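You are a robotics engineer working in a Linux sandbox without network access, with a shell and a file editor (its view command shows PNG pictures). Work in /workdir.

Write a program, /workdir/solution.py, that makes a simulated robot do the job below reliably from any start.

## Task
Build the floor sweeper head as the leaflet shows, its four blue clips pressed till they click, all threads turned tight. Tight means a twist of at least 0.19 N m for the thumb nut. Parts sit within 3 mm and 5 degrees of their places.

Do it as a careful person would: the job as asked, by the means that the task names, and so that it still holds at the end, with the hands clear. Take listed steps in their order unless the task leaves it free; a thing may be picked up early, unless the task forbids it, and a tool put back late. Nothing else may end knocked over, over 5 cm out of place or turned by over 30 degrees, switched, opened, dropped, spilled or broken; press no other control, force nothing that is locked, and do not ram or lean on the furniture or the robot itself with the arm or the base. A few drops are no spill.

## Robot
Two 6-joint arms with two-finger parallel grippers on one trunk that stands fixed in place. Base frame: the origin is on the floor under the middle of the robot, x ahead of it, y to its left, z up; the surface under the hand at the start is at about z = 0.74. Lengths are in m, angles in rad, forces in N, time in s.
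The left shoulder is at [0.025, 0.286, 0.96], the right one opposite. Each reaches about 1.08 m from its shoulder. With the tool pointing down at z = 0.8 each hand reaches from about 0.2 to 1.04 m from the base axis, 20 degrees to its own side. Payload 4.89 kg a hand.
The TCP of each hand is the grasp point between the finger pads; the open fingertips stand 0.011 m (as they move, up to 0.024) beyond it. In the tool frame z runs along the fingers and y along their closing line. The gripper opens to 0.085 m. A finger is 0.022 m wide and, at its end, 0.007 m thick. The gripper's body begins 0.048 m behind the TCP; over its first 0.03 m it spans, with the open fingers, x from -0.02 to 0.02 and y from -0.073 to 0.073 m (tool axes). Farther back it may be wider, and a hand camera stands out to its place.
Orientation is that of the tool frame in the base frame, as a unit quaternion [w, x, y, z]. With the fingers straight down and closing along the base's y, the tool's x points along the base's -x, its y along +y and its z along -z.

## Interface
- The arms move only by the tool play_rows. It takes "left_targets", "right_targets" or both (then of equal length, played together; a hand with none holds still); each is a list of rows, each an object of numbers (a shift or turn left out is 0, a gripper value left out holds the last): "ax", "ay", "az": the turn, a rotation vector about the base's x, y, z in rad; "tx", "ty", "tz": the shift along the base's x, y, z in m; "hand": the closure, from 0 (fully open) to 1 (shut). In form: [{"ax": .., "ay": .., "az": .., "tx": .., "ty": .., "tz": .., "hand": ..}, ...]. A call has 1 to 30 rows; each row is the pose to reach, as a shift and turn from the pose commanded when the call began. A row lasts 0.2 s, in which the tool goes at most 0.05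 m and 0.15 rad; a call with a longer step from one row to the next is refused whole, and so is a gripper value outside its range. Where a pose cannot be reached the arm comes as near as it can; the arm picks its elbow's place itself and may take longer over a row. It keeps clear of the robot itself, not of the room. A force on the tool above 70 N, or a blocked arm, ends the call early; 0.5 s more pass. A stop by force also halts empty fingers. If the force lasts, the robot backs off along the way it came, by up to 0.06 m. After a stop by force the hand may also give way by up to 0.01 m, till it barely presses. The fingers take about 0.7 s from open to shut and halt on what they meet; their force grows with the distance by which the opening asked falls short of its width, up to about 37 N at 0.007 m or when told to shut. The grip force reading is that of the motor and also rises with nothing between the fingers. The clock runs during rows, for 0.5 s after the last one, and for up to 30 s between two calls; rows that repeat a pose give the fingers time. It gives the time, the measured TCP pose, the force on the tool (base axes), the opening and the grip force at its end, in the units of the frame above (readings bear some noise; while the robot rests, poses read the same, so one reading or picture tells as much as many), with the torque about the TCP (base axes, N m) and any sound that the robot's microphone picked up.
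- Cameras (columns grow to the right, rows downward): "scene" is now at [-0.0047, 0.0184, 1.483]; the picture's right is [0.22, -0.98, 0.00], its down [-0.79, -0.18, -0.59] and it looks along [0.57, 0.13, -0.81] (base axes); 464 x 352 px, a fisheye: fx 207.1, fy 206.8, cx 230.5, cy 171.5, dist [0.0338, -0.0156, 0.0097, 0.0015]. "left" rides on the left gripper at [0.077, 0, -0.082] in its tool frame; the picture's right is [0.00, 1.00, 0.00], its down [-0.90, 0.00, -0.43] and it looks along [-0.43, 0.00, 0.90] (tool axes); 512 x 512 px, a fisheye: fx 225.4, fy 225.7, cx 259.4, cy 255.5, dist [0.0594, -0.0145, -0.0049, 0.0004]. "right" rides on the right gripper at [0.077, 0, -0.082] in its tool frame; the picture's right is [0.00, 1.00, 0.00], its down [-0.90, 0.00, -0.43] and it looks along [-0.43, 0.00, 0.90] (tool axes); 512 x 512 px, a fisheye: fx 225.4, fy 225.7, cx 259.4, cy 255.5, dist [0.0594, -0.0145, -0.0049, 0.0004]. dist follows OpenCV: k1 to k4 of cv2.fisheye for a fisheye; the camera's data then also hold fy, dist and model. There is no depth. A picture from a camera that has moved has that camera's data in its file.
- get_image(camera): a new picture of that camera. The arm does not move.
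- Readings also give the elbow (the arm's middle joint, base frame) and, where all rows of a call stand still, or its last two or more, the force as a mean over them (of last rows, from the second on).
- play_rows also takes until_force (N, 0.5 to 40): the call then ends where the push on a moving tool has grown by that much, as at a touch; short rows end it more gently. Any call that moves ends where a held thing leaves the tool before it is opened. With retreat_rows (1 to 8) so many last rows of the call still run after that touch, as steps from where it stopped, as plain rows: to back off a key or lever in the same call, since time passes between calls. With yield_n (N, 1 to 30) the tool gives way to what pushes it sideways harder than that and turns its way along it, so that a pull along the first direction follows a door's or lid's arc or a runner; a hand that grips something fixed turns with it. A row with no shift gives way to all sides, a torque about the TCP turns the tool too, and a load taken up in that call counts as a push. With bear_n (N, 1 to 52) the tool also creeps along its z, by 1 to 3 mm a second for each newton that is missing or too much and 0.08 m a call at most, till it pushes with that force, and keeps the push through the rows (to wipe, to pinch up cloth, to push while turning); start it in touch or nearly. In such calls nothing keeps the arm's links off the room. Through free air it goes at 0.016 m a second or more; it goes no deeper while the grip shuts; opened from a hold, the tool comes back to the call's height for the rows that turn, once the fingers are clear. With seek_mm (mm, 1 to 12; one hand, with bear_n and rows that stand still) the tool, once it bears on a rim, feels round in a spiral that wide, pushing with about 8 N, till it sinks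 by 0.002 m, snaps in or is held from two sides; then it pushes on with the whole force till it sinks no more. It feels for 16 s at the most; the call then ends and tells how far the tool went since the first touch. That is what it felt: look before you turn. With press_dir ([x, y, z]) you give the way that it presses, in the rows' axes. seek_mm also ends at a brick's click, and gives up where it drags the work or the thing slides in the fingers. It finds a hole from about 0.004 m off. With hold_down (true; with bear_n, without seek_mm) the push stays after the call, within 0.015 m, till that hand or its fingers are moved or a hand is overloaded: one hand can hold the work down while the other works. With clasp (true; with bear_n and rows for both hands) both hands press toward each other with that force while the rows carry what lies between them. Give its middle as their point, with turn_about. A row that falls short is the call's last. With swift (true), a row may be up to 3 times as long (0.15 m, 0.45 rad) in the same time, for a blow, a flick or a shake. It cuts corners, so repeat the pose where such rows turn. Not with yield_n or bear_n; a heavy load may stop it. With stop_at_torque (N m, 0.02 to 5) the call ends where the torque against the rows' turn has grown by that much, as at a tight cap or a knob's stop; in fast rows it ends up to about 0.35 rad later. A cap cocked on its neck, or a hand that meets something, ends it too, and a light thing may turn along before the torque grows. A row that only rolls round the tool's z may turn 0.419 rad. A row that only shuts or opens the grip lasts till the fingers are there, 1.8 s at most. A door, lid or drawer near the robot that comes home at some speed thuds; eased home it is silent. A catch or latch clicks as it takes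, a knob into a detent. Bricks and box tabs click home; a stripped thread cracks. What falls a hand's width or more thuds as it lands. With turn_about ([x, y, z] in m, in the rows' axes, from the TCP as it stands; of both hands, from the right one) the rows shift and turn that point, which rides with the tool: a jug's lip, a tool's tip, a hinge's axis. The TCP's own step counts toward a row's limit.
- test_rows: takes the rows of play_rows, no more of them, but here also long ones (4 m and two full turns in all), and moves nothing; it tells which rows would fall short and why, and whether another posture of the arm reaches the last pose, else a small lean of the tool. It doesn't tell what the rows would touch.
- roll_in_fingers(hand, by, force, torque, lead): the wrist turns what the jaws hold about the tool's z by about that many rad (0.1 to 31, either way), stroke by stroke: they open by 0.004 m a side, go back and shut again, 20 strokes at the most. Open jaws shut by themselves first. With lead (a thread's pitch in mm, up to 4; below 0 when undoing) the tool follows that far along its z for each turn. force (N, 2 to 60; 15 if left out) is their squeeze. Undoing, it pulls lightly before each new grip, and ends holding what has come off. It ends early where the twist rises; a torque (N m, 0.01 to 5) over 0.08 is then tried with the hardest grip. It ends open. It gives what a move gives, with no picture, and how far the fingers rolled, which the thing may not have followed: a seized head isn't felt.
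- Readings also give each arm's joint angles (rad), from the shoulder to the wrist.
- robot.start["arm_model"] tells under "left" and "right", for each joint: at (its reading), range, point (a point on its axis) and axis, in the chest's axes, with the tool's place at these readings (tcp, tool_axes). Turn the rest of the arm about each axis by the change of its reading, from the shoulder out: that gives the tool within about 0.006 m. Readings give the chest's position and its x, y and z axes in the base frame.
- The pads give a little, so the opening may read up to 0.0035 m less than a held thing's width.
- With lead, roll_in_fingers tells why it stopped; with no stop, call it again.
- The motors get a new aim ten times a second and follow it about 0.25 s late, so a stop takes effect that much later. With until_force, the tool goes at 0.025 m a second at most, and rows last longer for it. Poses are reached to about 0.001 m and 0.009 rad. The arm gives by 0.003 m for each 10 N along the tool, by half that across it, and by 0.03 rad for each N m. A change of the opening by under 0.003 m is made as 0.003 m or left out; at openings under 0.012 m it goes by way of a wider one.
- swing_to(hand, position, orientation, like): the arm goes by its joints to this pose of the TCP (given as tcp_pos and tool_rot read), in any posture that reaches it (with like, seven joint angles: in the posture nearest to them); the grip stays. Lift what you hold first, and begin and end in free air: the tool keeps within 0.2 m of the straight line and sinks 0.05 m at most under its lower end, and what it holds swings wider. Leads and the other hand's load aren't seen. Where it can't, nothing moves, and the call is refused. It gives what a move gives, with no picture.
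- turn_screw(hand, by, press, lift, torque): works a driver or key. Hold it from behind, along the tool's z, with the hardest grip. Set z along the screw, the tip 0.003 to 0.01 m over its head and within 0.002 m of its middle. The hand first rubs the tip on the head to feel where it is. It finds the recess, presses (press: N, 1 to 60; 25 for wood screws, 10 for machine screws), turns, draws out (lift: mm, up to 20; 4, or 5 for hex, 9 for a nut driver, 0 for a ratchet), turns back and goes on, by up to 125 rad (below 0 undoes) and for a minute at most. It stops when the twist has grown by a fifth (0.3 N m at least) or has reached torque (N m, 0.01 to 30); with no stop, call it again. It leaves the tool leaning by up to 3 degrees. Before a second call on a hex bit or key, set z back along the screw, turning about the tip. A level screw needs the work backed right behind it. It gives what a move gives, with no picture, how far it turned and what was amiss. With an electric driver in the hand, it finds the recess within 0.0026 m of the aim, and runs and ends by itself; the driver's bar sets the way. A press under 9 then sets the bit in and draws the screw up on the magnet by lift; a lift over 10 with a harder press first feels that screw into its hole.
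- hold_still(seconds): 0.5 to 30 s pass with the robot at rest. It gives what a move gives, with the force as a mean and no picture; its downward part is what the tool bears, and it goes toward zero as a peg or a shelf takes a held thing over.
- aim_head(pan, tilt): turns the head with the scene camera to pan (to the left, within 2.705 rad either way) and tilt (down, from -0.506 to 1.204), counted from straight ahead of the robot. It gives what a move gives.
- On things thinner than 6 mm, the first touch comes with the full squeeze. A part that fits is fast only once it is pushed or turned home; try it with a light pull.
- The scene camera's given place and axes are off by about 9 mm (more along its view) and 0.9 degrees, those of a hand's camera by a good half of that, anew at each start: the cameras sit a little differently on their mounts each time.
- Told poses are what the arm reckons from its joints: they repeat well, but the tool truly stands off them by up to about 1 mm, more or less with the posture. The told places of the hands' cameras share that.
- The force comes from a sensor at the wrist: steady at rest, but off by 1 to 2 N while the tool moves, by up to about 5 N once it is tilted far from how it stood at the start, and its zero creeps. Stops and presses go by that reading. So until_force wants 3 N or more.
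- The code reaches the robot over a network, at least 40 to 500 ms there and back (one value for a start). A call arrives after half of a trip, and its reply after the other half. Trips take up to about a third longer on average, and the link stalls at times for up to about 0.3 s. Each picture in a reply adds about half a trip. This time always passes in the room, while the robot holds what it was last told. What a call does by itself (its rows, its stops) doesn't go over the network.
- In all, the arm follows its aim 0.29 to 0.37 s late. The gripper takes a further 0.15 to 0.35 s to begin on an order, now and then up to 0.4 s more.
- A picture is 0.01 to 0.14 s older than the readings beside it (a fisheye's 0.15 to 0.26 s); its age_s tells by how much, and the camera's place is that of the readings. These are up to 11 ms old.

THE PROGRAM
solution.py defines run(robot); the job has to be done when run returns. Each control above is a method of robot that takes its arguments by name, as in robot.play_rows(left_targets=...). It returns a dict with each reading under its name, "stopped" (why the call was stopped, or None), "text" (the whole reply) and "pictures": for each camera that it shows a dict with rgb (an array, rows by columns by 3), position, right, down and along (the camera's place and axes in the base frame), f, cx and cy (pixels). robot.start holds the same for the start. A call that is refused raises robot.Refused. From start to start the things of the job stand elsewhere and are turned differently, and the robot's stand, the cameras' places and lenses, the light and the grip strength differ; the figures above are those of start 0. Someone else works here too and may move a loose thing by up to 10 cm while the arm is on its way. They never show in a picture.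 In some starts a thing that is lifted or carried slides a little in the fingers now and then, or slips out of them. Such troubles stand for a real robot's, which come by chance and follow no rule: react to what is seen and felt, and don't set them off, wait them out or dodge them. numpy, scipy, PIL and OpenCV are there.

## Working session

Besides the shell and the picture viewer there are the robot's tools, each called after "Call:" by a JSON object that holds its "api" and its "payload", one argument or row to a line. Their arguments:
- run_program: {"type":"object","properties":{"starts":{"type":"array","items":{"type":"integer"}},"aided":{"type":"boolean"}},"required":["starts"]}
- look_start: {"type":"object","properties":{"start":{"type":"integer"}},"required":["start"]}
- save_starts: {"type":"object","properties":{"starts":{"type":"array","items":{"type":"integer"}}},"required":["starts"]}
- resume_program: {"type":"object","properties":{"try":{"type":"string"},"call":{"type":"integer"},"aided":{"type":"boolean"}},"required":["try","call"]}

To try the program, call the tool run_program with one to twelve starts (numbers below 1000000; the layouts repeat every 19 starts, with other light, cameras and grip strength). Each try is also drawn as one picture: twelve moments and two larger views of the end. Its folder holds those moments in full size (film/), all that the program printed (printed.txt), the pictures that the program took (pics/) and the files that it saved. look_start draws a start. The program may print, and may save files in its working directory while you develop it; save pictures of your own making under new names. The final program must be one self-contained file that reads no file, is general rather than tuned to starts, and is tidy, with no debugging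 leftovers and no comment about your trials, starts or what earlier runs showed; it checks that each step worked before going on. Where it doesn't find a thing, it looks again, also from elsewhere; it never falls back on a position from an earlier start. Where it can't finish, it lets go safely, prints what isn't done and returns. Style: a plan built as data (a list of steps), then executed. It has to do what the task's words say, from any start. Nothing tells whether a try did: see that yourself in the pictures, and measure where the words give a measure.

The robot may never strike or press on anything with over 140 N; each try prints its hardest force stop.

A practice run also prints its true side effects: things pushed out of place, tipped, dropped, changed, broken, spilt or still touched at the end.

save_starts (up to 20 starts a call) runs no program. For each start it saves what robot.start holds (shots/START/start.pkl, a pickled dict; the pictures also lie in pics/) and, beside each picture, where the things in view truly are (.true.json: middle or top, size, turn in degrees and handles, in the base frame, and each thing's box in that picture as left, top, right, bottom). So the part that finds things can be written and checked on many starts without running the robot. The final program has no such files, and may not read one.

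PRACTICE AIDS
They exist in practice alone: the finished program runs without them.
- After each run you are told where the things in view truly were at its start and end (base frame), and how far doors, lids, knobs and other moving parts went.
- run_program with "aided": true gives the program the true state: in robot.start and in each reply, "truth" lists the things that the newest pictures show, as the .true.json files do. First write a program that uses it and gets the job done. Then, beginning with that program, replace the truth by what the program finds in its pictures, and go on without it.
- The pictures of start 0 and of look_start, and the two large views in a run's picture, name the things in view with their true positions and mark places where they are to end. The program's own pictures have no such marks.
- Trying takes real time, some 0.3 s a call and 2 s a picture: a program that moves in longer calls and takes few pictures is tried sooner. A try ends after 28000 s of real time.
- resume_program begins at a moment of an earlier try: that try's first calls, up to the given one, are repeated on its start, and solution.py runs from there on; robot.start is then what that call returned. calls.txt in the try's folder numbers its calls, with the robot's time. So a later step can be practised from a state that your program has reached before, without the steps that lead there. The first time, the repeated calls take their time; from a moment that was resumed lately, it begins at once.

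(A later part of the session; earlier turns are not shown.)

```bash
cd /workdir && ls && wc -l src/* && cat dev.json && cat build.sh && cat src/10_geom.py src/20_models.py src/25_gripper.py
```

```text
__pycache__
bak
bak.sh
build.sh
col.py
dev.json
exp1.py
exp2.py
exp3.py
explib.py
inhand.py
keep.py
log.sh
m1.py
m2.py
m3.py
m4.py
meas.py
pics
prep.py
py
runs
shots
slides.py
solution.py
src
start0
sub.py
synth.py
t_find.py
t_low.py
t_low2.py
t_nut.py
t_plan.py
t_rest.py
tmp
tools.py
v1.py
v2.py
v3.py
v4.py
v5.py
v6.py
v7.py
v8.py
v9.py
vw.py
  183 src/10_geom.py
   95 src/20_models.py
   82 src/25_gripper.py
  173 src/30_view.py
  168 src/40_arm.py
   72 src/50_chassis.py
  289 src/55_find.py
  284 src/60_plan.py
   34 src/65_steps.py
  442 src/70_job.py
   16 src/90_run.py
  133 src/95_dev.py
 1971 total
{"patch": "/workdir/tmp/noscrew.py"}
#!/bin/bash
cd /workdir; cat src/[0-9]*.py > solution.py; python3 -m py_compile solution.py; wc -l solution.py
import collections
import functools
import itertools
from dataclasses import dataclass, field, replace

import cv2
import numpy as np
from scipy import ndimage
from scipy.optimize import least_squares
from scipy.spatial import ConvexHull, cKDTree
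from scipy.spatial.transform import Rotation

MM = 0.001
DEG = np.pi / 180
X, Y, Z = np.eye(3)


# ---------------------------------------------------------------- poses (4 x 4 matrices)

def pose(shift=(0, 0, 0), turn=(0, 0, 0)):
    """A pose from a shift and a rotation vector or matrix."""
    T = np.eye(4)
    T[:3, :3] = turn if np.ndim(turn) == 2 else Rotation.from_rotvec(turn).as_matrix()
    T[:3, 3] = shift
    return T


def inverse(T):
    return pose(-T[:3, :3].T @ T[:3, 3], T[:3, :3].T)


def place(T, points):
    return np.asarray(points) @ T[:3, :3].T + T[:3, 3]


def shifted(T, shift):
    return pose(T[:3, 3] + shift, T[:3, :3])


def nudged(T, step):
    """T shifted by step[:3] and turned about its own origin by step[3:], both in the outer axes."""
    return pose(T[:3, 3] + step[:3], Rotation.from_rotvec(step[3:]).as_matrix() @ T[:3, :3])


def between(A, B):
    """The step that nudges A to B."""
    return np.r_[B[:3, 3] - A[:3, 3], Rotation.from_matrix(B[:3, :3] @ A[:3, :3].T).as_rotvec()]


def norm(v):
    return np.linalg.norm(v, axis=-1)


def unit(v):
    return v / np.maximum(norm(v), 1e-12)[..., None]


def heading(T):
    return np.arctan2(T[1, 0], T[0, 0])


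def tilt(T):
    """The angle between the pose's z and straight up."""
    return np.arccos(np.clip(T[2, 2], -1, 1))


# ---------------------------------------------------------------- shapes (unions of convex pieces, given in mm)

def box(x, y, z):
    """Corners of a box; each argument is a range, or a width about 0."""
    spans = [s if np.ndim(s) else (-s / 2, s / 2) for s in (x, y, z)]
    return np.array(list(itertools.product(*spans)), float)


def prism(outline, y):
    """An outline in x and z, drawn out along y."""
    return np.array([(x, side, z) for x, z in outline for side in (-y / 2, y / 2)], float)


def rod(diameter, z, x=0.0, y=0.0, sides=24):
    a = np.arange(sides) * 2 * np.pi / sides
    return np.array([(x + diameter / 2 * np.cos(t), y + diameter / 2 * np.sin(t), h) for t in a for h in z])


def frame(x, y, inner_x, inner_y, wall, z):
    """Four walls round a rectangular opening."""
    a, b = inner_x / 2, inner_y / 2
    walls = [box((a, a + wall), 2 * (b + wall), z), box((-a - wall, -a), 2 * (b + wall), z),
             box(2 * a, (b, b + wall), z), box(2 * a, (-b - wall, -b), z)]
    return [w + (x, y, 0) for w in walls]


def mirrored(pieces, *axes):
    for axis in axes:
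        pieces = pieces + [p * (1 - 2 * axis) for p in pieces]
    return pieces


class Shape:
    """A solid with sample points on its edges. Rings (x, y, z, diameter) are the rims of upright holes."""

    def __init__(self, pieces, rings=(), spacing=2.0):
        self.pieces = [np.asarray(p, float) * MM for p in pieces]
        self.corners = np.vstack(self.pieces)
        self.low, self.high = self.corners.min(0), self.corners.max(0)
        self.middle = (self.low + self.high) / 2
        self.radius = norm(self.corners - self.middle).max()
        planes, samples = [], []
        for piece in self.pieces:
            equations = ConvexHull(piece).equations
            faces = equations[np.unique(np.round(equations, 5) + 0.0, axis=0, return_index=True)[1]]
            planes.append(faces)
            samples += self._edges(piece, faces, spacing * MM)
        self.planes = np.vstack(planes)
        self.starts = np.cumsum([0] + [len(p) for p in planes[:-1]])
        samples = self._creases(np.array(samples))
        for x, y, z, diameter in rings:
            for t in np.linspace(0, 2 * np.pi, max(12, int(diameter * 4 / spacing)), endpoint=False):
                out = np.array([np.cos(t), np.sin(t), 0])
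                samples.append([(np.array([x, y, z]) + out * diameter / 2) * MM, np.cross(Z, out), Z, -out, Z])
        self.points, self.along, self.face_a, self.face_b, self.outward = np.array(samples).transpose(1, 0, 2)
        self.smooth = np.sum(self.face_a * self.face_b, 1) > 0.9

    @staticmethod
    def _edges(piece, faces, spacing):
        on = np.abs(piece @ faces[:, :3].T + faces[:, 3]) < 1e-7
        samples = []
        for i, j in np.argwhere(np.triu(on.T.astype(int) @ on == 2, 1)):
            a, b = piece[on[:, i] & on[:, j]]
            count = max(1, round(norm(b - a) / spacing))
            samples += [[a + (b - a) * (k + 0.5) / count, unit(b - a), faces[i, :3], faces[j, :3]]
                        for k in range(count)]
        return samples

    def _creases(self, samples):
        """Keeps the edge samples that are edges of the union too, each with a direction into free air."""
        point, _, a, b = samples.transpose(1, 0, 2)
        ways = np.array([unit(a + b), unit(a - b), unit(b - a)])
        free = np.array([self.distance(point + 0.1 * MM * way) > 0 for way in ways])
        keep = np.flatnonzero(free.all(0) | (free.sum(0) == 1))
        keep = keep[np.unique(np.round(point[keep], 5), axis=0, return_index=True)[1]]
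        return [[*samples[i], ways[free[:, i].argmax(), i]] for i in keep]

    def distance(self, points):
        """A lower bound of each point's distance from the solid; below 0 inside."""
        heights = points @ self.planes[:, :3].T + self.planes[:, 3]
        return np.maximum.reduceat(heights, self.starts, axis=1).min(1)

    def cast(self, eye, rays, margin=0.0):
        """How far each unit ray from the eye goes before it meets the solid, grown by margin."""
        depth = np.full(len(rays), np.inf)
        ahead = np.maximum(rays @ (self.middle - eye), 0)
        near = np.sum((self.middle - eye) ** 2) - ahead ** 2 < (self.radius + 2 * margin + MM) ** 2
        if near.any():
            drop = rays[near].astype(np.float32) @ -self.planes[:, :3].T.astype(np.float32)
            drop[np.abs(drop) < 1e-9] = 1e-9
            t = (self.planes[:, :3] @ eye + self.planes[:, 3] - margin).astype(np.float32) / drop
            enter = np.maximum(np.maximum.reduceat(np.where(drop > 0, t, 0), self.starts, axis=1), 0)
            leave = np.minimum.reduceat(np.where(drop < 0, t, np.inf), self.starts, axis=1)
            depth[near] = np.where(enter < leave, enter, np.inf).min(1)
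        return depth

    def hides(self, points, eye, margin=0.0):
        return self.cast(eye, unit(points - eye), margin) < norm(points - eye)


def clearance(moving, solids, enough=15 * MM):
    """The least distance between two lists of (shape, pose)s, below 0 where they overlap, and at most enough."""
    least = enough
    for (a, A), (b, B) in itertools.product(moving, solids):
        if norm(place(A, a.middle) - place(B, b.middle)) < a.radius + b.radius + least:
            for points, solid in ((place(inverse(B) @ A, a.points), b), (place(inverse(A) @ B, b.points), a)):
                points = points[np.all((points > solid.low - enough) & (points < solid.high + enough), 1)]
                least = solid.distance(points).min(initial=least)
    return least


def lowest(solids):
    return min(place(T, shape.corners)[:, 2].min() for shape, T in solids)


def highest(solids):
    return max(place(T, shape.corners)[:, 2].max() for shape, T in solids)


# ---------------------------------------------------------------- the kit
# Every shape stands on z = 0 as it does in the finished head, with y along the rollers.

ALONG_Y = Rotation.from_rotvec(X * np.pi / 2).as_matrix()

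PLATE_PIECES = (mirrored([box(200, (69, 100), (0, 4))], Y) + mirrored([box((46, 100), 138, (0, 4))], X)
                + [box(16, 138, (0, 4))])
PLATE = Shape(PLATE_PIECES, spacing=5)
CHASSIS = Shape(PLATE_PIECES
                + mirrored(frame(27.25, 80, 23.2, 15.2, 2.6, (4, 14)) + frame(53.3, 62, 7, 9, 2.7, (4, 14)), X, Y)
                + mirrored(frame(78.85, 0, 29.3, 121.3, 2.7, (4, 13)), X)
                + mirrored([rod(10.5, (4, 36.5), 0, 55), rod(5.4, (36.5, 82.5), 0, 55)], Y), spacing=4)
BLOCK = Shape([box(22, 14, (0, 11.3))]
              + mirrored([prism([(3.4, 11.3), (11, 11.3), (11, 26), (6, 26), (3.4, 22.6)], 14)], X), spacing=1.5)
CLIP = Shape([box(29, 16, (7, 16)), box(5.6, 12, (0, 7))]
             + mirrored([prism([(11.6, 7), (14.5, 7), (14.5, 0), (13, 0), (11.6, 2.2)], 14)], X), spacing=1.5)
ROLLER = Shape([rod(35, (-68, 68)) @ ALONG_Y + (0, 0, 17.5), rod(5, (-86, 86)) @ ALONG_Y + (0, 0, 17.5)], spacing=3)
COMB = Shape([box(8, 132, (18, 30)), box(2, 103, (4, 18))] + mirrored([box(6, (58, 66), (0, 18))], Y), spacing=2.5)
BIN = Shape([box(28, 120, (0, 3))] + frame(0, 0, 22.2, 114.2, 2.9, (3, 28)), spacing=3)
HOOD = Shape([box(200, 200, (0, 43)), box(31.6, 152, (43, 57))], [(0, y, 57, 7) for y in (-55, 55)], spacing=5)
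BRACKET = Shape([box(26, 140, (0, 8)), rod(25.9, (8, 48))], [(0, -55, 8, 7), (0, 55, 8, 7), (0, 0, 48, 19)], spacing=3)
NUT = Shape([rod(15.5, (0, 4.3)), rod(25.6, (4.3, 14.7))], [(0, 0, 14.7, 6.4)], spacing=1.5)

# The workplace, in the chassis's frame: the board with its holders, and the room that the leaflet's stand may take.
TABLE_Z = -10 * MM
TABLE = Shape([box(1200, 1600, (-60, -10))], spacing=400)
BOARD = Shape([box((-115, 215), 880, (-10, 0))], spacing=20)
HOLDERS = Shape([box(20, 10, (0, 27)) + (x, -235 + y, 0) for x in (-75, -5) for y in (-77, 77)]
                + [box(15, 17, (0, 8)) + (x, -235 + y, 0) for x in (60, 105) for y in (-62, 62)], spacing=4)
LEAFLET = Shape([prism([(226, -10), (420, -10), (420, 290), (350, 290)], 475) - (0, 17, 0)], spacing=15)

# Colours, relative to the white table.
WOOD, WHITE = (0.74, 0.61, 0.49), (1.0, 1.0, 1.0)
BLUE, GREEN, ORANGE, RED = (0.27, 0.46, 0.89), (0.36, 0.74, 0.46), (0.78, 0.38, 0.11), (0.82, 0.28, 0.25)
PALETTE = [WOOD, WHITE, BLUE, GREEN, ORANGE, RED]
WHITE_LEVEL = 180.0

UPRIGHT, ON_HEAD, ON_SIDE, ON_FACE = (0, 0, 0), (0, np.pi, 0), (0, np.pi / 2, 0), (np.pi / 2, 0, 0)


@dataclass(eq=False)
class Kind:
    """A kind of part. Its sites are where it can be gripped: the closing line, the point between the fingertips
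    and the width there, in mm, the best first. Its rests are the ways it can lie."""
    name: str
    number: int
    shape: Shape
    colour: tuple
    brightness: tuple = (0.1, 2.0)
    rests: tuple = (UPRIGHT,)
    sites: list = field(default_factory=list)


@dataclass(eq=False)
class Thing:
    kind: Kind
    pose: np.ndarray

    @property
    def solid(self):
        return self.kind.shape, self.pose

    @property
    def middle(self):
        return place(self.pose, self.kind.shape.middle)

    def fills(self, T):
        """Whether the thing takes up the same room as it would at T, judged by its upper half."""
        shape, off = self.kind.shape, inverse(T) @ self.pose
        upper = shape.corners[shape.corners[:, 2] > shape.middle[2]]
        return tilt(off) < 15 * DEG and shape.distance(place(off, upper)).max() < 2.5 * MM + shape.radius / 100


ANY_REST, LONG_REST = (UPRIGHT, ON_SIDE, ON_FACE, ON_HEAD), (UPRIGHT, ON_SIDE, ON_HEAD)
STATIONS = (0, -16, 16, -32, 32)
BASE = Kind("chassis", 1, CHASSIS, WHITE, (0.27, 0.66))
BEARING_BLOCK = Kind("bearing block", 4, BLOCK, WHITE, (0.5, 2.0), ANY_REST,
                     [(X, (0, 0, 15), 22), (Y, (0, 0, 15), 14), (Z, (0, 0, 13), 26)])
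BRUSH_ROLLER = Kind("brush roller", 2, ROLLER, WHITE, (0.0, 0.38), sites=[(X, (0, y, 13.5), 35) for y in STATIONS])
BEARING_CLIP = Kind("bearing clip", 4, CLIP, BLUE, rests=ANY_REST,
                    sites=[(X, (0, 0, 8), 29), (Y, (0, 0, 10), 16), (Z, (0, 0, 8), 16)])
ROLLER_COMB = Kind("roller comb", 2, COMB, GREEN, rests=LONG_REST,
                   sites=[(X, (0, y, 24.5), 8) for y in STATIONS] + [(Z, (0, y, 15), 30) for y in (-60, 60)])
DUST_BOX = Kind("dust box", 2, BIN, ORANGE, rests=LONG_REST,
                sites=[(X, (x, y, 14), 2.9) for y in STATIONS for x in (-12.55, 12.55)]
                + [(line, (0, y, 14), 28) for line in (X, Z) for y in (-40, 40)])
SWEEPER_HOOD = Kind("hood", 1, HOOD, RED, sites=[(X, (0, 0, 47.5), 32)])
POLE_BRACKET = Kind("pole bracket", 1, BRACKET, WHITE, (0.1, 2.0), (UPRIGHT, ON_SIDE),
                    [(X, (0, y, 4.5), 26) for y in (0, -16, 16)] + [(Z, (0, y, 4), 8) for y in (-50, 50)])
THUMB_NUT = Kind("thumb nut", 2, NUT, WHITE, (0.0, 0.36), LONG_REST,
                 [((np.cos(a), np.sin(a), 0), (0, 0, z), 25.6) for z in (6, 10) for a in np.arange(8) * np.pi / 8])
LARGEST_FIRST = [SWEEPER_HOOD, BRUSH_ROLLER, DUST_BOX, ROLLER_COMB, POLE_BRACKET, BEARING_CLIP, THUMB_NUT,
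                 BEARING_BLOCK]


# ---------------------------------------------------------------- the gripper and the arm

FULL_GAP = 85.1 * MM
DOWN = np.diag([-1.0, 1.0, -1.0])
LENS = np.array([77.5, 0.0, -82.0]) * MM


def tip_reach(gap):
    """How far the fingertips stand beyond the TCP at this opening."""
    return np.sqrt((57.5 * MM) ** 2 - (gap / 2 - 5.7 * MM) ** 2) - 33.2 * MM


def link(joints, radius, width):
    """The hull of round joints at (y, z) in the fingers' plane."""
    ring = [(radius * np.cos(t), radius * np.sin(t)) for t in np.arange(0.5, 8) * np.pi / 4]
    return np.array([(x, y + dy, z + dz) for y, z in joints for dy, dz in ring for x in (-width / 2, width / 2)])


def hull(points):
    return points[ConvexHull(points).vertices]


@functools.lru_cache(maxsize=None)
def gripper_shape(gap_mm, whole):
    g, tip = gap_mm / 2, tip_reach(gap_mm * MM) / MM
    swing = 0.8 * (1 - gap_mm * MM / FULL_GAP) - 0.13
    knuckle, heel = (30.6 + 31.8 * np.cos(swing), -83.5 + 31.8 * np.sin(swing)), (g + 25.5, tip - 51)
    pieces = mirrored([box(22, (g, g + 7), (tip - 38, tip)), box(15, (g + 7, g + 14), (tip - 42, tip - 5)),
                       hull(link([(g + 8, tip - 44.5), heel], 6.5, 27)), hull(link([heel, knuckle], 7, 27)),
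                       hull(link([(13.2, -77.5), (g + 8, tip - 44.5)], 6.5, 39))], Y)
    pieces += [prism([(-20, -48), (20, -48), (24, -80), (-24, -80)], 60), rod(84, (-150, -76), sides=12)]
    if whole:
        pieces += [box((-58, -28), 50, (-135, -73)), box((40, 100), 44, (-120, -74)), rod(100, (-300, -150), sides=12)]
    return Shape(pieces, spacing=5)


def gripper(gap, whole=True):
    """The gripper in the tool's frame; whole adds the camera and the wrist."""
    return gripper_shape(max(1, round(gap / MM)), whole)


class Linkage:
    """Kinematics of one arm with its elbow up, as if it were the left one; side -1 mirrors it."""
    UPPER, FORE, OFFSET, WRIST, HAND = 0.425, 0.3922, 0.134, 0.0997, 0.2419
    LOWEST_WRIST = 0.885
    LOW = np.array([-2.9, -1.6, 0.22, -1.1, 0.4, -2.95])
    HIGH = np.array([2.9, 1.9, 2.75, 4.7, np.pi - 0.4, 2.95])

    def __init__(self, side, base):
        self.mirror = np.diag([1.0, side, 1.0, 1.0])
        self.base = np.array(base) * (1, side, 1)

    def tool(self, joints):
        pan, lift, elbow, pitch, lean, roll = joints
        plane = Rotation.from_euler("Z", -pan).as_matrix()
        turn = plane @ Rotation.from_euler("YXZ", [lift + elbow - pitch, lean - np.pi / 2, roll]).as_matrix()
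        reach = [(self.UPPER, lift), (self.FORE, lift + elbow), (self.WRIST, lift + elbow - pitch + np.pi / 2)]
        wrist = sum(length * np.array([np.sin(a), 0, np.cos(a)]) for length, a in reach) - self.OFFSET * Y
        return self.mirror @ pose(self.base + plane @ wrist - self.HAND * turn[:, 2], turn @ DOWN) @ self.mirror

    def joints(self, T, slack=0.0):
        """The joint angles for a tool pose, or None where it is out of comfortable reach."""
        T = self.mirror @ T @ self.mirror
        wrist = T[:3, 3] - self.HAND * T[:3, 2] - self.base
        span = norm(wrist[:2])
        if span < 1.5 * self.OFFSET:
            return None
        pan = -np.arctan2(wrist[1], wrist[0]) - np.arcsin(self.OFFSET / span)
        back = Rotation.from_euler("Z", pan).as_matrix()
        turn = back @ T[:3, :3] @ DOWN
        slope, roll = np.arctan2(turn[0, 2], turn[2, 2]), np.arctan2(turn[1, 0], turn[1, 1])
        lean = -np.arcsin(np.clip(turn[1, 2], -1, 1))
        ahead, _, up = back @ wrist - self.WRIST * np.array([np.cos(slope), 0, -np.sin(slope)])
        if self.base[2] + up < self.LOWEST_WRIST - slack / 10:
            return None
        bend = (ahead ** 2 + up ** 2 - self.UPPER ** 2 - self.FORE ** 2) / (2 * self.UPPER * self.FORE)
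        elbow = np.arccos(np.clip(bend, -1, 1))
        lift = np.arctan2(ahead, up) - np.arctan2(self.FORE * np.sin(elbow), self.UPPER + self.FORE * np.cos(elbow))
        joints = np.array([pan, lift, elbow, lift + elbow - slope, lean + np.pi / 2, roll])
        return joints if np.all((joints > self.LOW - slack) & (joints < self.HIGH + slack)) else None
```

```bash
cd /workdir && cat src/30_view.py src/40_arm.py src/50_chassis.py
```

```text
# ---------------------------------------------------------------- pictures, and fitting shapes to them

class View:
    """A fisheye picture with the pose of its camera."""

    def __init__(self, picture, mount=np.eye(4), white=1.0):
        axes = np.column_stack([picture["right"], picture["down"], picture["along"]])
        self.told = pose(picture["position"], Rotation.from_matrix(axes).as_matrix())
        self.pose = self.told @ mount
        self.focal = np.array([picture["f"], picture["fy"]])
        self.centre = np.array([picture["cx"], picture["cy"]])
        self.bend = np.r_[1.0, picture["dist"]]
        self.rgb = (picture["rgb"] / white).astype(np.float32)
        self.blockers = []
        self.picture, self.white = picture, white  # DEV

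    @property
    def eye(self):
        return self.pose[:3, 3]

    def project(self, points):
        p = (points - self.eye) @ self.pose[:3, :3]
        off = np.maximum(np.hypot(p[..., 0], p[..., 1]), 1e-12)
        angle = np.arctan2(off, p[..., 2])
        radius = np.minimum(angle, 1.6) * np.polyval(self.bend[::-1], np.minimum(angle, 1.6) ** 2)
        return self.centre + self.focal * p[..., :2] * (radius / off)[..., None]

    def project_with_slopes(self, points):
        """The points' pixels, and how these move with a shift along x, y and z."""
        pixels = self.project(points)
        return pixels, (self.project(points[:, None] + 1e-5 * np.eye(3)) - pixels[:, None]) / 1e-5

    def rays(self, pixels):
        p = (np.asarray(pixels) - self.centre) / self.focal
        table = np.linspace(0, 1.6, 400)
        angle = np.interp(norm(p), table * np.polyval(self.bend[::-1], table ** 2), table)[..., None]
        return np.concatenate([unit(p) * np.sin(angle), np.cos(angle)], -1) @ self.pose[:3, :3].T

    def covers(self, pixels):
        return norm(pixels - self.centre) < 245

    def sample(self, image, pixels):
        pixels = pixels.astype(np.float32)
        return cv2.remap(image, pixels[..., 0], pixels[..., 1], cv2.INTER_LINEAR, borderMode=cv2.BORDER_REPLICATE)

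    def clear(self, points, others=(), margin=0.7 * MM):
        """Which points are in the picture and hidden neither by the fingers nor by the other (shape, pose)s."""
        seen = self.covers(self.project(points))
        for shape, T in itertools.chain(self.blockers, others):
            back = inverse(T)
            seen[seen] = ~shape.hides(place(back, points[seen]), place(back, self.eye), margin)
        return seen

    def coarse_rays(self):
        height, width = self.rgb.shape[:2]
        return self.rays(np.stack(np.meshgrid(np.arange(0.5, width, 2), np.arange(0.5, height, 2)), -1))

    def depth(self, solids, margin=0.0):
        """A picture of the distances to the nearest of these (shape, pose)s."""
        rays = self.coarse_rays.reshape(-1, 3)
        depth = np.full(len(rays), 9.0)
        for shape, T in solids:
            depth = np.minimum(depth, shape.cast(place(inverse(T), self.eye), rays @ T[:3, :3], margin))
        return depth.reshape(self.coarse_rays.shape[:2]).astype(np.float32).repeat(2, 0).repeat(2, 1)

    def open_area(self):
        """A picture that is 1 where neither the gripper nor the lens's rim blocks the sight."""
        inside = self.covers(np.indices(self.rgb.shape[:2]).transpose(1, 2, 0)[..., ::-1])
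        return (inside & (self.depth(self.blockers, 2.5 * MM) > 1)).astype(np.float32)

    def shades(self):
        """For each pixel, the nearest hue of the palette and the brightness relative to the table's."""
        rgb = cv2.GaussianBlur(self.rgb, (0, 0), 0.7) / WHITE_LEVEL
        hue, light = (rgb @ unit(np.array(PALETTE, np.float32)).T).argmax(2), rgb.max(2)
        hue[(light < 0.1) | (light < 0.33) & (hue == PALETTE.index(WOOD))] = PALETTE.index(WHITE)
        return hue, light

    def shows(self, kind, shade=1.0):
        """Where the picture has the kind's colour; with shade below 1, also that much darker."""
        (hue, light), (darkest, lightest) = self.shades, kind.brightness
        return (hue == PALETTE.index(kind.colour)) & (light >= shade * darkest) & (light <= lightest)

    def tally(self, thing, others):
        """Of the pixels that the thing would cover, how many have its colour, are in sight, and there are in all."""
        own = self.depth([thing.solid], -0.5 * MM)
        seen = (own < np.minimum(1, self.depth(others, MM) + MM)) & (self.open_area > 0)
        return np.array([np.sum(seen & self.shows(thing.kind)), seen.sum(), np.sum(own < 1)])


def visible_edges(view, shape, T, others=()):
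    """Indices of the shape's edge samples that show in the view."""
    eye = place(inverse(T), view.eye)
    sight = unit(eye - shape.points)
    a, b = np.sum(shape.face_a * sight, 1), np.sum(shape.face_b * sight, 1)
    shows = np.where(shape.smooth, a * b < 0, True) & (np.abs(np.sum(shape.along * sight, 1)) < 0.97)
    index = np.flatnonzero(shows)
    index = index[~shape.hides(shape.points[index] + 0.15 * MM * shape.outward[index], eye)]
    return index[view.clear(place(T, shape.points[index]), others)]


def edge_normals(view, points, along):
    """Pixels of edge points, the edges' normals there, and how far a shift of a point moves it along that normal."""
    pixels, slopes = view.project_with_slopes(points)
    normals = unit(np.einsum("ki,kij->kj", along, slopes)) @ np.array([[0, 1], [-1, 0]])
    return pixels, normals, np.einsum("kij,kj->ki", slopes, normals)


def nearest_edges(view, pixels, normals, reach):
    """Along each normal, the offset in pixels and the strength of the likeliest colour edge."""
    step = 0.5
    offsets = np.arange(-np.ceil(2 * reach) - 4, np.ceil(2 * reach) + 5) * step
    lines = pixels[:, None] + offsets[:, None] * normals[:, None]
    sideways = 1.2 * normals[:, None, ::-1] * (1, -1)
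    colours = sum(view.sample(view.rgb, lines + k * sideways) for k in (-1, 0, 1)) / 3
    slope = norm(ndimage.gaussian_filter1d(colours, 1.0, axis=1, order=1))[:, 3:-3] / step
    left, middle, right = slope[:, :-2], slope[:, 1:-1], slope[:, 2:]
    offsets = offsets[4:-4]
    merit = np.where((middle >= left) & (middle > right), np.sqrt(middle) * np.exp(-(offsets / reach) ** 2), 0)
    best = (np.arange(len(pixels)), merit.argmax(1))
    curve = np.minimum(left[best] - 2 * middle[best] + right[best], -1e-6)
    fine = np.clip((left[best] - right[best]) / curve / 2, -1, 1) * step
    return offsets[best[1]] + fine, np.where(merit[best] > 0, middle[best], 0)


def firmness(shift, turn):
    """Information matrix of a pose that is known to these shifts and turns along the outer axes."""
    return np.diag(1 / np.r_[np.broadcast_to(shift, 3), np.broadcast_to(turn, 3)] ** 2)


@dataclass
class Fit:
    pose: np.ndarray
    support: float
    count: int
    information: np.ndarray

    @property
    def evidence(self):
        return self.count * (self.support - 0.2)


def fit_edges(views, shape, T, prior, others=(), reaches=(6, 4, 3, 2, 1.5, 1.5), anchor=None):
    """Moves the pose T till the shape's edges lie on the pictures' edges; prior ties it to the anchor."""
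    anchor = T if anchor is None else anchor
    support, count, information = 0.0, 0, prior
    for reach in reaches:
        rows, offsets, strengths = [], [], []
        for view in views:
            index = visible_edges(view, shape, T, others)
            if len(index):
                points = place(T, shape.points[index])
                pixels, normals, slopes = edge_normals(view, points, shape.along[index] @ T[:3, :3].T)
                offset, strength = nearest_edges(view, pixels, normals, reach)
                rows.append(np.hstack([slopes, np.cross(points - T[:3, 3], slopes)]))
                offsets.append(offset)
                strengths.append(strength)
        if not rows:
            break
        rows, offsets, strengths = np.vstack(rows), np.concatenate(offsets), np.concatenate(strengths)
        trust = strengths ** 2 / (strengths ** 2 + 10.0 ** 2)
        step, drift = np.zeros(6), between(anchor, T)
        for scale in np.array([1.0, 0.5, 0.3, 0.25]) * reach:
            weights = trust / (1 + ((offsets - rows @ step) / scale) ** 2) ** 2
            information = (rows.T * weights) @ rows + prior
            step = np.linalg.solve(information, (rows.T * weights) @ offsets - prior @ drift)
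        T = nudged(T, step)
        support, count = np.mean(trust * np.exp(-((offsets - rows @ step) / 0.8) ** 2)), len(rows)
    return Fit(T, support, count, information)


# ---------------------------------------------------------------- moving and sensing

class Trouble(Exception):
    """A try at a step went wrong; the step can be tried anew."""


def upright_tool(position, yaw=0.0, pitch=0.0):
    """A tool pose with the fingers down, turned by yaw and then pitched away from its camera."""
    return pose(position, Rotation.from_euler("ZY", [yaw, -pitch]).as_matrix() @ DOWN)


def tool_yaw(T):
    return heading(T @ pose(turn=DOWN))


def backed(T, distance):
    """The tool pose T drawn back along its fingers."""
    return T @ pose(-distance * Z)


class Arm:
    """One arm with its gripper and camera. `aim` is the pose last commanded, `pose` the one measured, and `held`
    the thing in the fingers, with its pose in the tool's frame."""

    def __init__(self, robot, readings, name):
        self.robot, self.readings, self.name = robot, readings, name
        self.side = 1 if name == "left" else -1
        self.base = np.array(readings["chest position"]) + robot.start["arm_model"][name]["point"][0]
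        self.linkage = Linkage(self.side, self.base)
        self.aim = self.pose
        self.mount, self.white = np.eye(4), np.ones(3)
        self.partner = self.held = self.grasp = None
        self.sounds = ""

    @property
    def pose(self):
        turn = Rotation.from_quat(np.roll(self.readings[f"{self.name}_tool_rot"], -1))
        return pose(self.readings[f"{self.name}_tcp_pos"], turn.as_matrix())

    @property
    def gap(self):
        return self.readings[f"{self.name}_finger_gap"]

    def spans(self, width):
        """Whether the fingers stand as they would on a thing this wide."""
        return max(0.8 * MM, width - 4 * MM) < self.gap < width + 1.5 * MM

    def reaches(self, *poses):
        return all(self.linkage.joints(T) is not None for T in poses)

    def call(self, control, **arguments):
        try:
            reply = getattr(self.robot, control)(**arguments)
        except self.robot.Refused as refusal:
            raise Trouble(f"{control} was refused: {refusal}") from None
        self.readings.update(reply)
        self.sounds += str(reply.get("heard", ""))
        TRACE_CALL(self, reply)
        return reply

    def play(self, poses, gap=None, **options):
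        """Runs through the poses, a row each, and tells why it stopped early, if it did."""
        for first in range(0, len(poses), 20):
            batch = poses[first:first + 20]
            rows = [dict(zip(("tx", "ty", "tz", "ax", "ay", "az"), between(self.aim, T).tolist())) for T in batch]
            if gap is not None:
                rows[0]["hand"] = float(np.clip(1 - gap / FULL_GAP, 0, 1))
            stopped = self.call("play_rows", **{f"{self.name}_targets": rows}, **options)["stopped"]
            self.aim = self.pose if stopped else batch[-1]
            if stopped:
                return stopped
        return None

    def settle(self):
        """Draws the aim toward the measured pose, in free air and at rest, so that the two do not drift apart."""
        miss = between(self.aim, self.pose)
        self.aim = nudged(self.aim, miss if norm(miss[:3]) > 1.2 * MM or norm(miss[3:]) > DEG else miss / 2)
        return miss

    def line(self, T):
        """Poses on the straight way to T."""
        step = between(self.aim, T)
        count = int(max(norm(step[:3]) / 0.045, norm(step[3:]) / 0.14)) + 1
        return [nudged(self.aim, step * (k + 1) / count) for k in range(count)]

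    def route(self, start, goal, raised):
        """Poses on the way by the joints from start to goal; `raised` lifts a pose clear of the bench."""
        ends = [raised(start), raised(goal)]
        first, last = (self.linkage.joints(T, slack=0.15) for T in ends)
        if first is None or last is None:
            return None
        floor = min(T[2, 3] for T in ends)
        way = [self.linkage.tool(first + (last - first) * f) for f in np.linspace(0, 1, 40)]
        way = [start] + [raised(shifted(T, Z * max(0.0, floor - T[2, 3]))) for T in way] + [goal]
        steps = np.array([between(A, B) for A, B in zip(way, way[1:])])
        clock = np.r_[0, np.cumsum(np.maximum(norm(steps[:, :3]) / 0.045, norm(steps[:, 3:]) / 0.135) + 1e-9)]
        spans = [(a, b) for a, b in itertools.pairwise(clock[[0, 1, -2, -1]]) if b - a > 0.02]
        ticks = [t for a, b in spans for t in np.linspace(a, b, int(b - a) + 2)[1:]]
        legs = np.minimum(np.searchsorted(clock, ticks) - 1, len(steps) - 1)
        poses = [nudged(way[i], steps[i] * (t - clock[i]) / (clock[i + 1] - clock[i])) for i, t in zip(legs, ticks)]
        return poses[:-1] + [goal]

    def follow(self, poses, gap=None):
        """Moves through free air and comes to rest."""
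        stopped = self.play(poses + poses[-1:], gap)
        miss = self.settle()
        if stopped or norm(miss[:3]) > 12 * MM or norm(miss[3:]) > 3 * DEG:
            raise Trouble(f"the {self.name} hand fell short of its aim ({stopped or 'out of reach'})")

    def move(self, T, gap=None):
        self.follow(self.line(T), gap)

    def feel(self, T, force=4.0):
        """Goes straight to T, but only till a push of this many newtons; tells whether it met one."""
        start, step = self.aim, between(self.aim, T)
        stopped = self.play(self.line(T), until_force=force)
        if stopped and "as much as was asked" not in stopped:
            raise Trouble(f"the {self.name} hand was {stopped}")
        if stopped:
            done = between(start, self.pose)[:3] @ step[:3] / (step[:3] @ step[:3] + 1e-12)
            self.aim = nudged(start, step * np.clip(done, 0, 1))
        return bool(stopped)

    def press(self, force, rows=4, **options):
        """Pushes straight down on the spot. The command then lies as deep as the arm gives under the push."""
        if not self.play([self.aim] * rows, bear_n=force, press_dir=[0, 0, -1], **options):
            self.aim = shifted(self.pose, -0.5 * MM * force * Z)

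    def roll(self, angle, torque):
        """Turns a nut between the fingers; gives how far they turned and why they stopped."""
        reply = self.call("roll_in_fingers", hand=self.name, by=angle, lead=float(np.sign(angle)), torque=torque)
        self.aim = self.pose
        return abs(reply.get("fingers rolled", 0.0)), reply["stopped"] or ""

    def grip(self, gap):
        self.play([self.aim], gap)

    def take(self, thing, grasp):
        """Shuts the fingers, which stand round the thing."""
        self.grip(0.0)
        if not self.spans(grasp.width):
            raise Trouble(f"the fingers did not close on the {thing.kind.name} as they should")
        ideal = inverse(grasp.tool)
        off_centre = between(ideal, inverse(self.pose) @ thing.pose)[:3] * (1, 0, 1)
        self.held, self.grasp = Thing(thing.kind, shifted(ideal, off_centre)), grasp

    def release(self):
        """Opens the fingers a little; gives what they held, where it is."""
        thing, self.held = self.carried, None
        self.grip(max(self.gap + 5 * MM, 12 * MM))
        return thing

    @property
    def carried(self):
        """The held thing with its pose in the base frame."""
        return self.held and Thing(self.held.kind, self.pose @ self.held.pose)

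    def solids(self, T, gap=None):
        """The gripper and what it holds, with the tool at T."""
        held = [(self.held.kind.shape, T @ self.held.pose)] if self.held else []
        return [(gripper(self.gap if gap is None else gap), T)] + held

    def look(self):
        view = View(self.call("get_image", camera=self.name)["pictures"][self.name], self.mount, self.white)
        view.blockers = [(gripper(self.gap + 2 * MM * bool(self.held), whole=False), self.pose)]
        return view


# ---------------------------------------------------------------- finding the chassis, calibrating the cameras

BENCH_Z = 0.75


def level_grid(x, y, z, cell):
    """Points of a level grid, indexed by x and then y."""
    xs, ys = np.meshgrid(np.arange(*x, cell), np.arange(*y, cell), indexing="ij")
    return np.stack([xs, ys, np.full_like(xs, z)], -1)


def chassis_guesses(view):
    """Poses at which a dark plate with two light windows shows in the view, the likeliest first."""
    cell = 3 * MM
    grid = level_grid((0.2, 1.1), (-0.6, 0.7), BENCH_Z + 6 * MM, cell)
    pixels = view.project(grid)
    seen = view.sample(view.open_area, pixels)
    light = np.log(view.sample(view.rgb, pixels)[..., 0] + 10)
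    light = np.clip(light - np.median(light[seen > 0]), -0.7, 0) + 0.3
    patch = level_grid((-0.15, 0.15 + cell / 2), (-0.15, 0.15 + cell / 2), 2 * MM, cell)
    guesses = []
    for yaw in np.arange(-88, 92, 4) * DEG:
        local = place(pose(turn=-yaw * Z), patch.reshape(-1, 3))
        inside, around = PLATE.distance(local) < 0, np.abs(local[:, :2]).max(1) < 0.115
        template = (around & ~inside) / np.sum(around & ~inside) - inside / inside.sum()
        score = cv2.filter2D(light * seen, -1, template.reshape(patch.shape[:2]), borderType=cv2.BORDER_CONSTANT)
        x, y, _ = grid[np.unravel_index(score.argmax(), score.shape)]
        guesses.append((score.max(), pose((x, y, BENCH_Z), yaw * Z)))
    return [T for _, T in sorted(guesses, key=lambda guess: -guess[0])[:3]]


def fit_chassis(view, T):
    """Fits the bare chassis in one view, from up to about a centimetre off."""
    prior = firmness(0.01, 0.015)
    rough = fit_edges([view], PLATE, T, prior, reaches=(14, 12, 9, 6, 4, 3))
    return fit_edges([view], CHASSIS, rough.pose, prior, reaches=(3, 2, 1.5, 1.5), anchor=T)


def solve_mount(views, fits, chassis):
    """The camera's true pose on its told one, and the chassis's pose, that agree best with fits in several views."""
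    seen = [inverse(view.pose) @ fit.pose for view, fit in zip(views, fits)]
    arm_error = np.linalg.inv(firmness(0.4 * MM, 0.07 * DEG))
    scales = [np.linalg.cholesky(np.linalg.inv(4 * np.linalg.inv(fit.information) + arm_error)).T for fit in fits]
    level = pose((*chassis[:2, 3], BENCH_Z), heading(chassis) * Z)

    def misfit(x):
        mount, T = pose(x[:3], x[3:6]), nudged(level, x[6:])
        each = [scale @ between(T, view.told @ mount @ S) for view, S, scale in zip(views, seen, scales)]
        return np.concatenate(each + [x[:3] / (8 * MM), x[3:6] / DEG, x[8:11] / (MM, 0.02 * DEG, 0.02 * DEG)])

    x = least_squares(misfit, np.zeros(12), loss="soft_l1", x_scale=0.001).x
    return pose(x[:3], x[3:6]), nudged(level, x[6:])


def find_chassis(view):
    return max((fit_chassis(view, T) for T in chassis_guesses(view)), key=lambda fit: fit.support)


def calibration(views):
    """The camera's mount, the chassis's pose and the support in the median view, from several views of it."""
    fits = [find_chassis(views[0])]
    mount, chassis = solve_mount(views[:1], fits, fits[0].pose)
    for _ in range(2):
        for view in views:
            view.pose = view.told @ mount
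        fits = [fit_chassis(view, chassis) for view in views]
        bar = 0.75 * max(fit.support for fit in fits)
        good = [(view, fit) for view, fit in zip(views, fits) if fit.support >= bar]
        mount, chassis = solve_mount(*zip(*good), chassis)
    return mount, chassis, np.median([fit.support for fit in fits])
```

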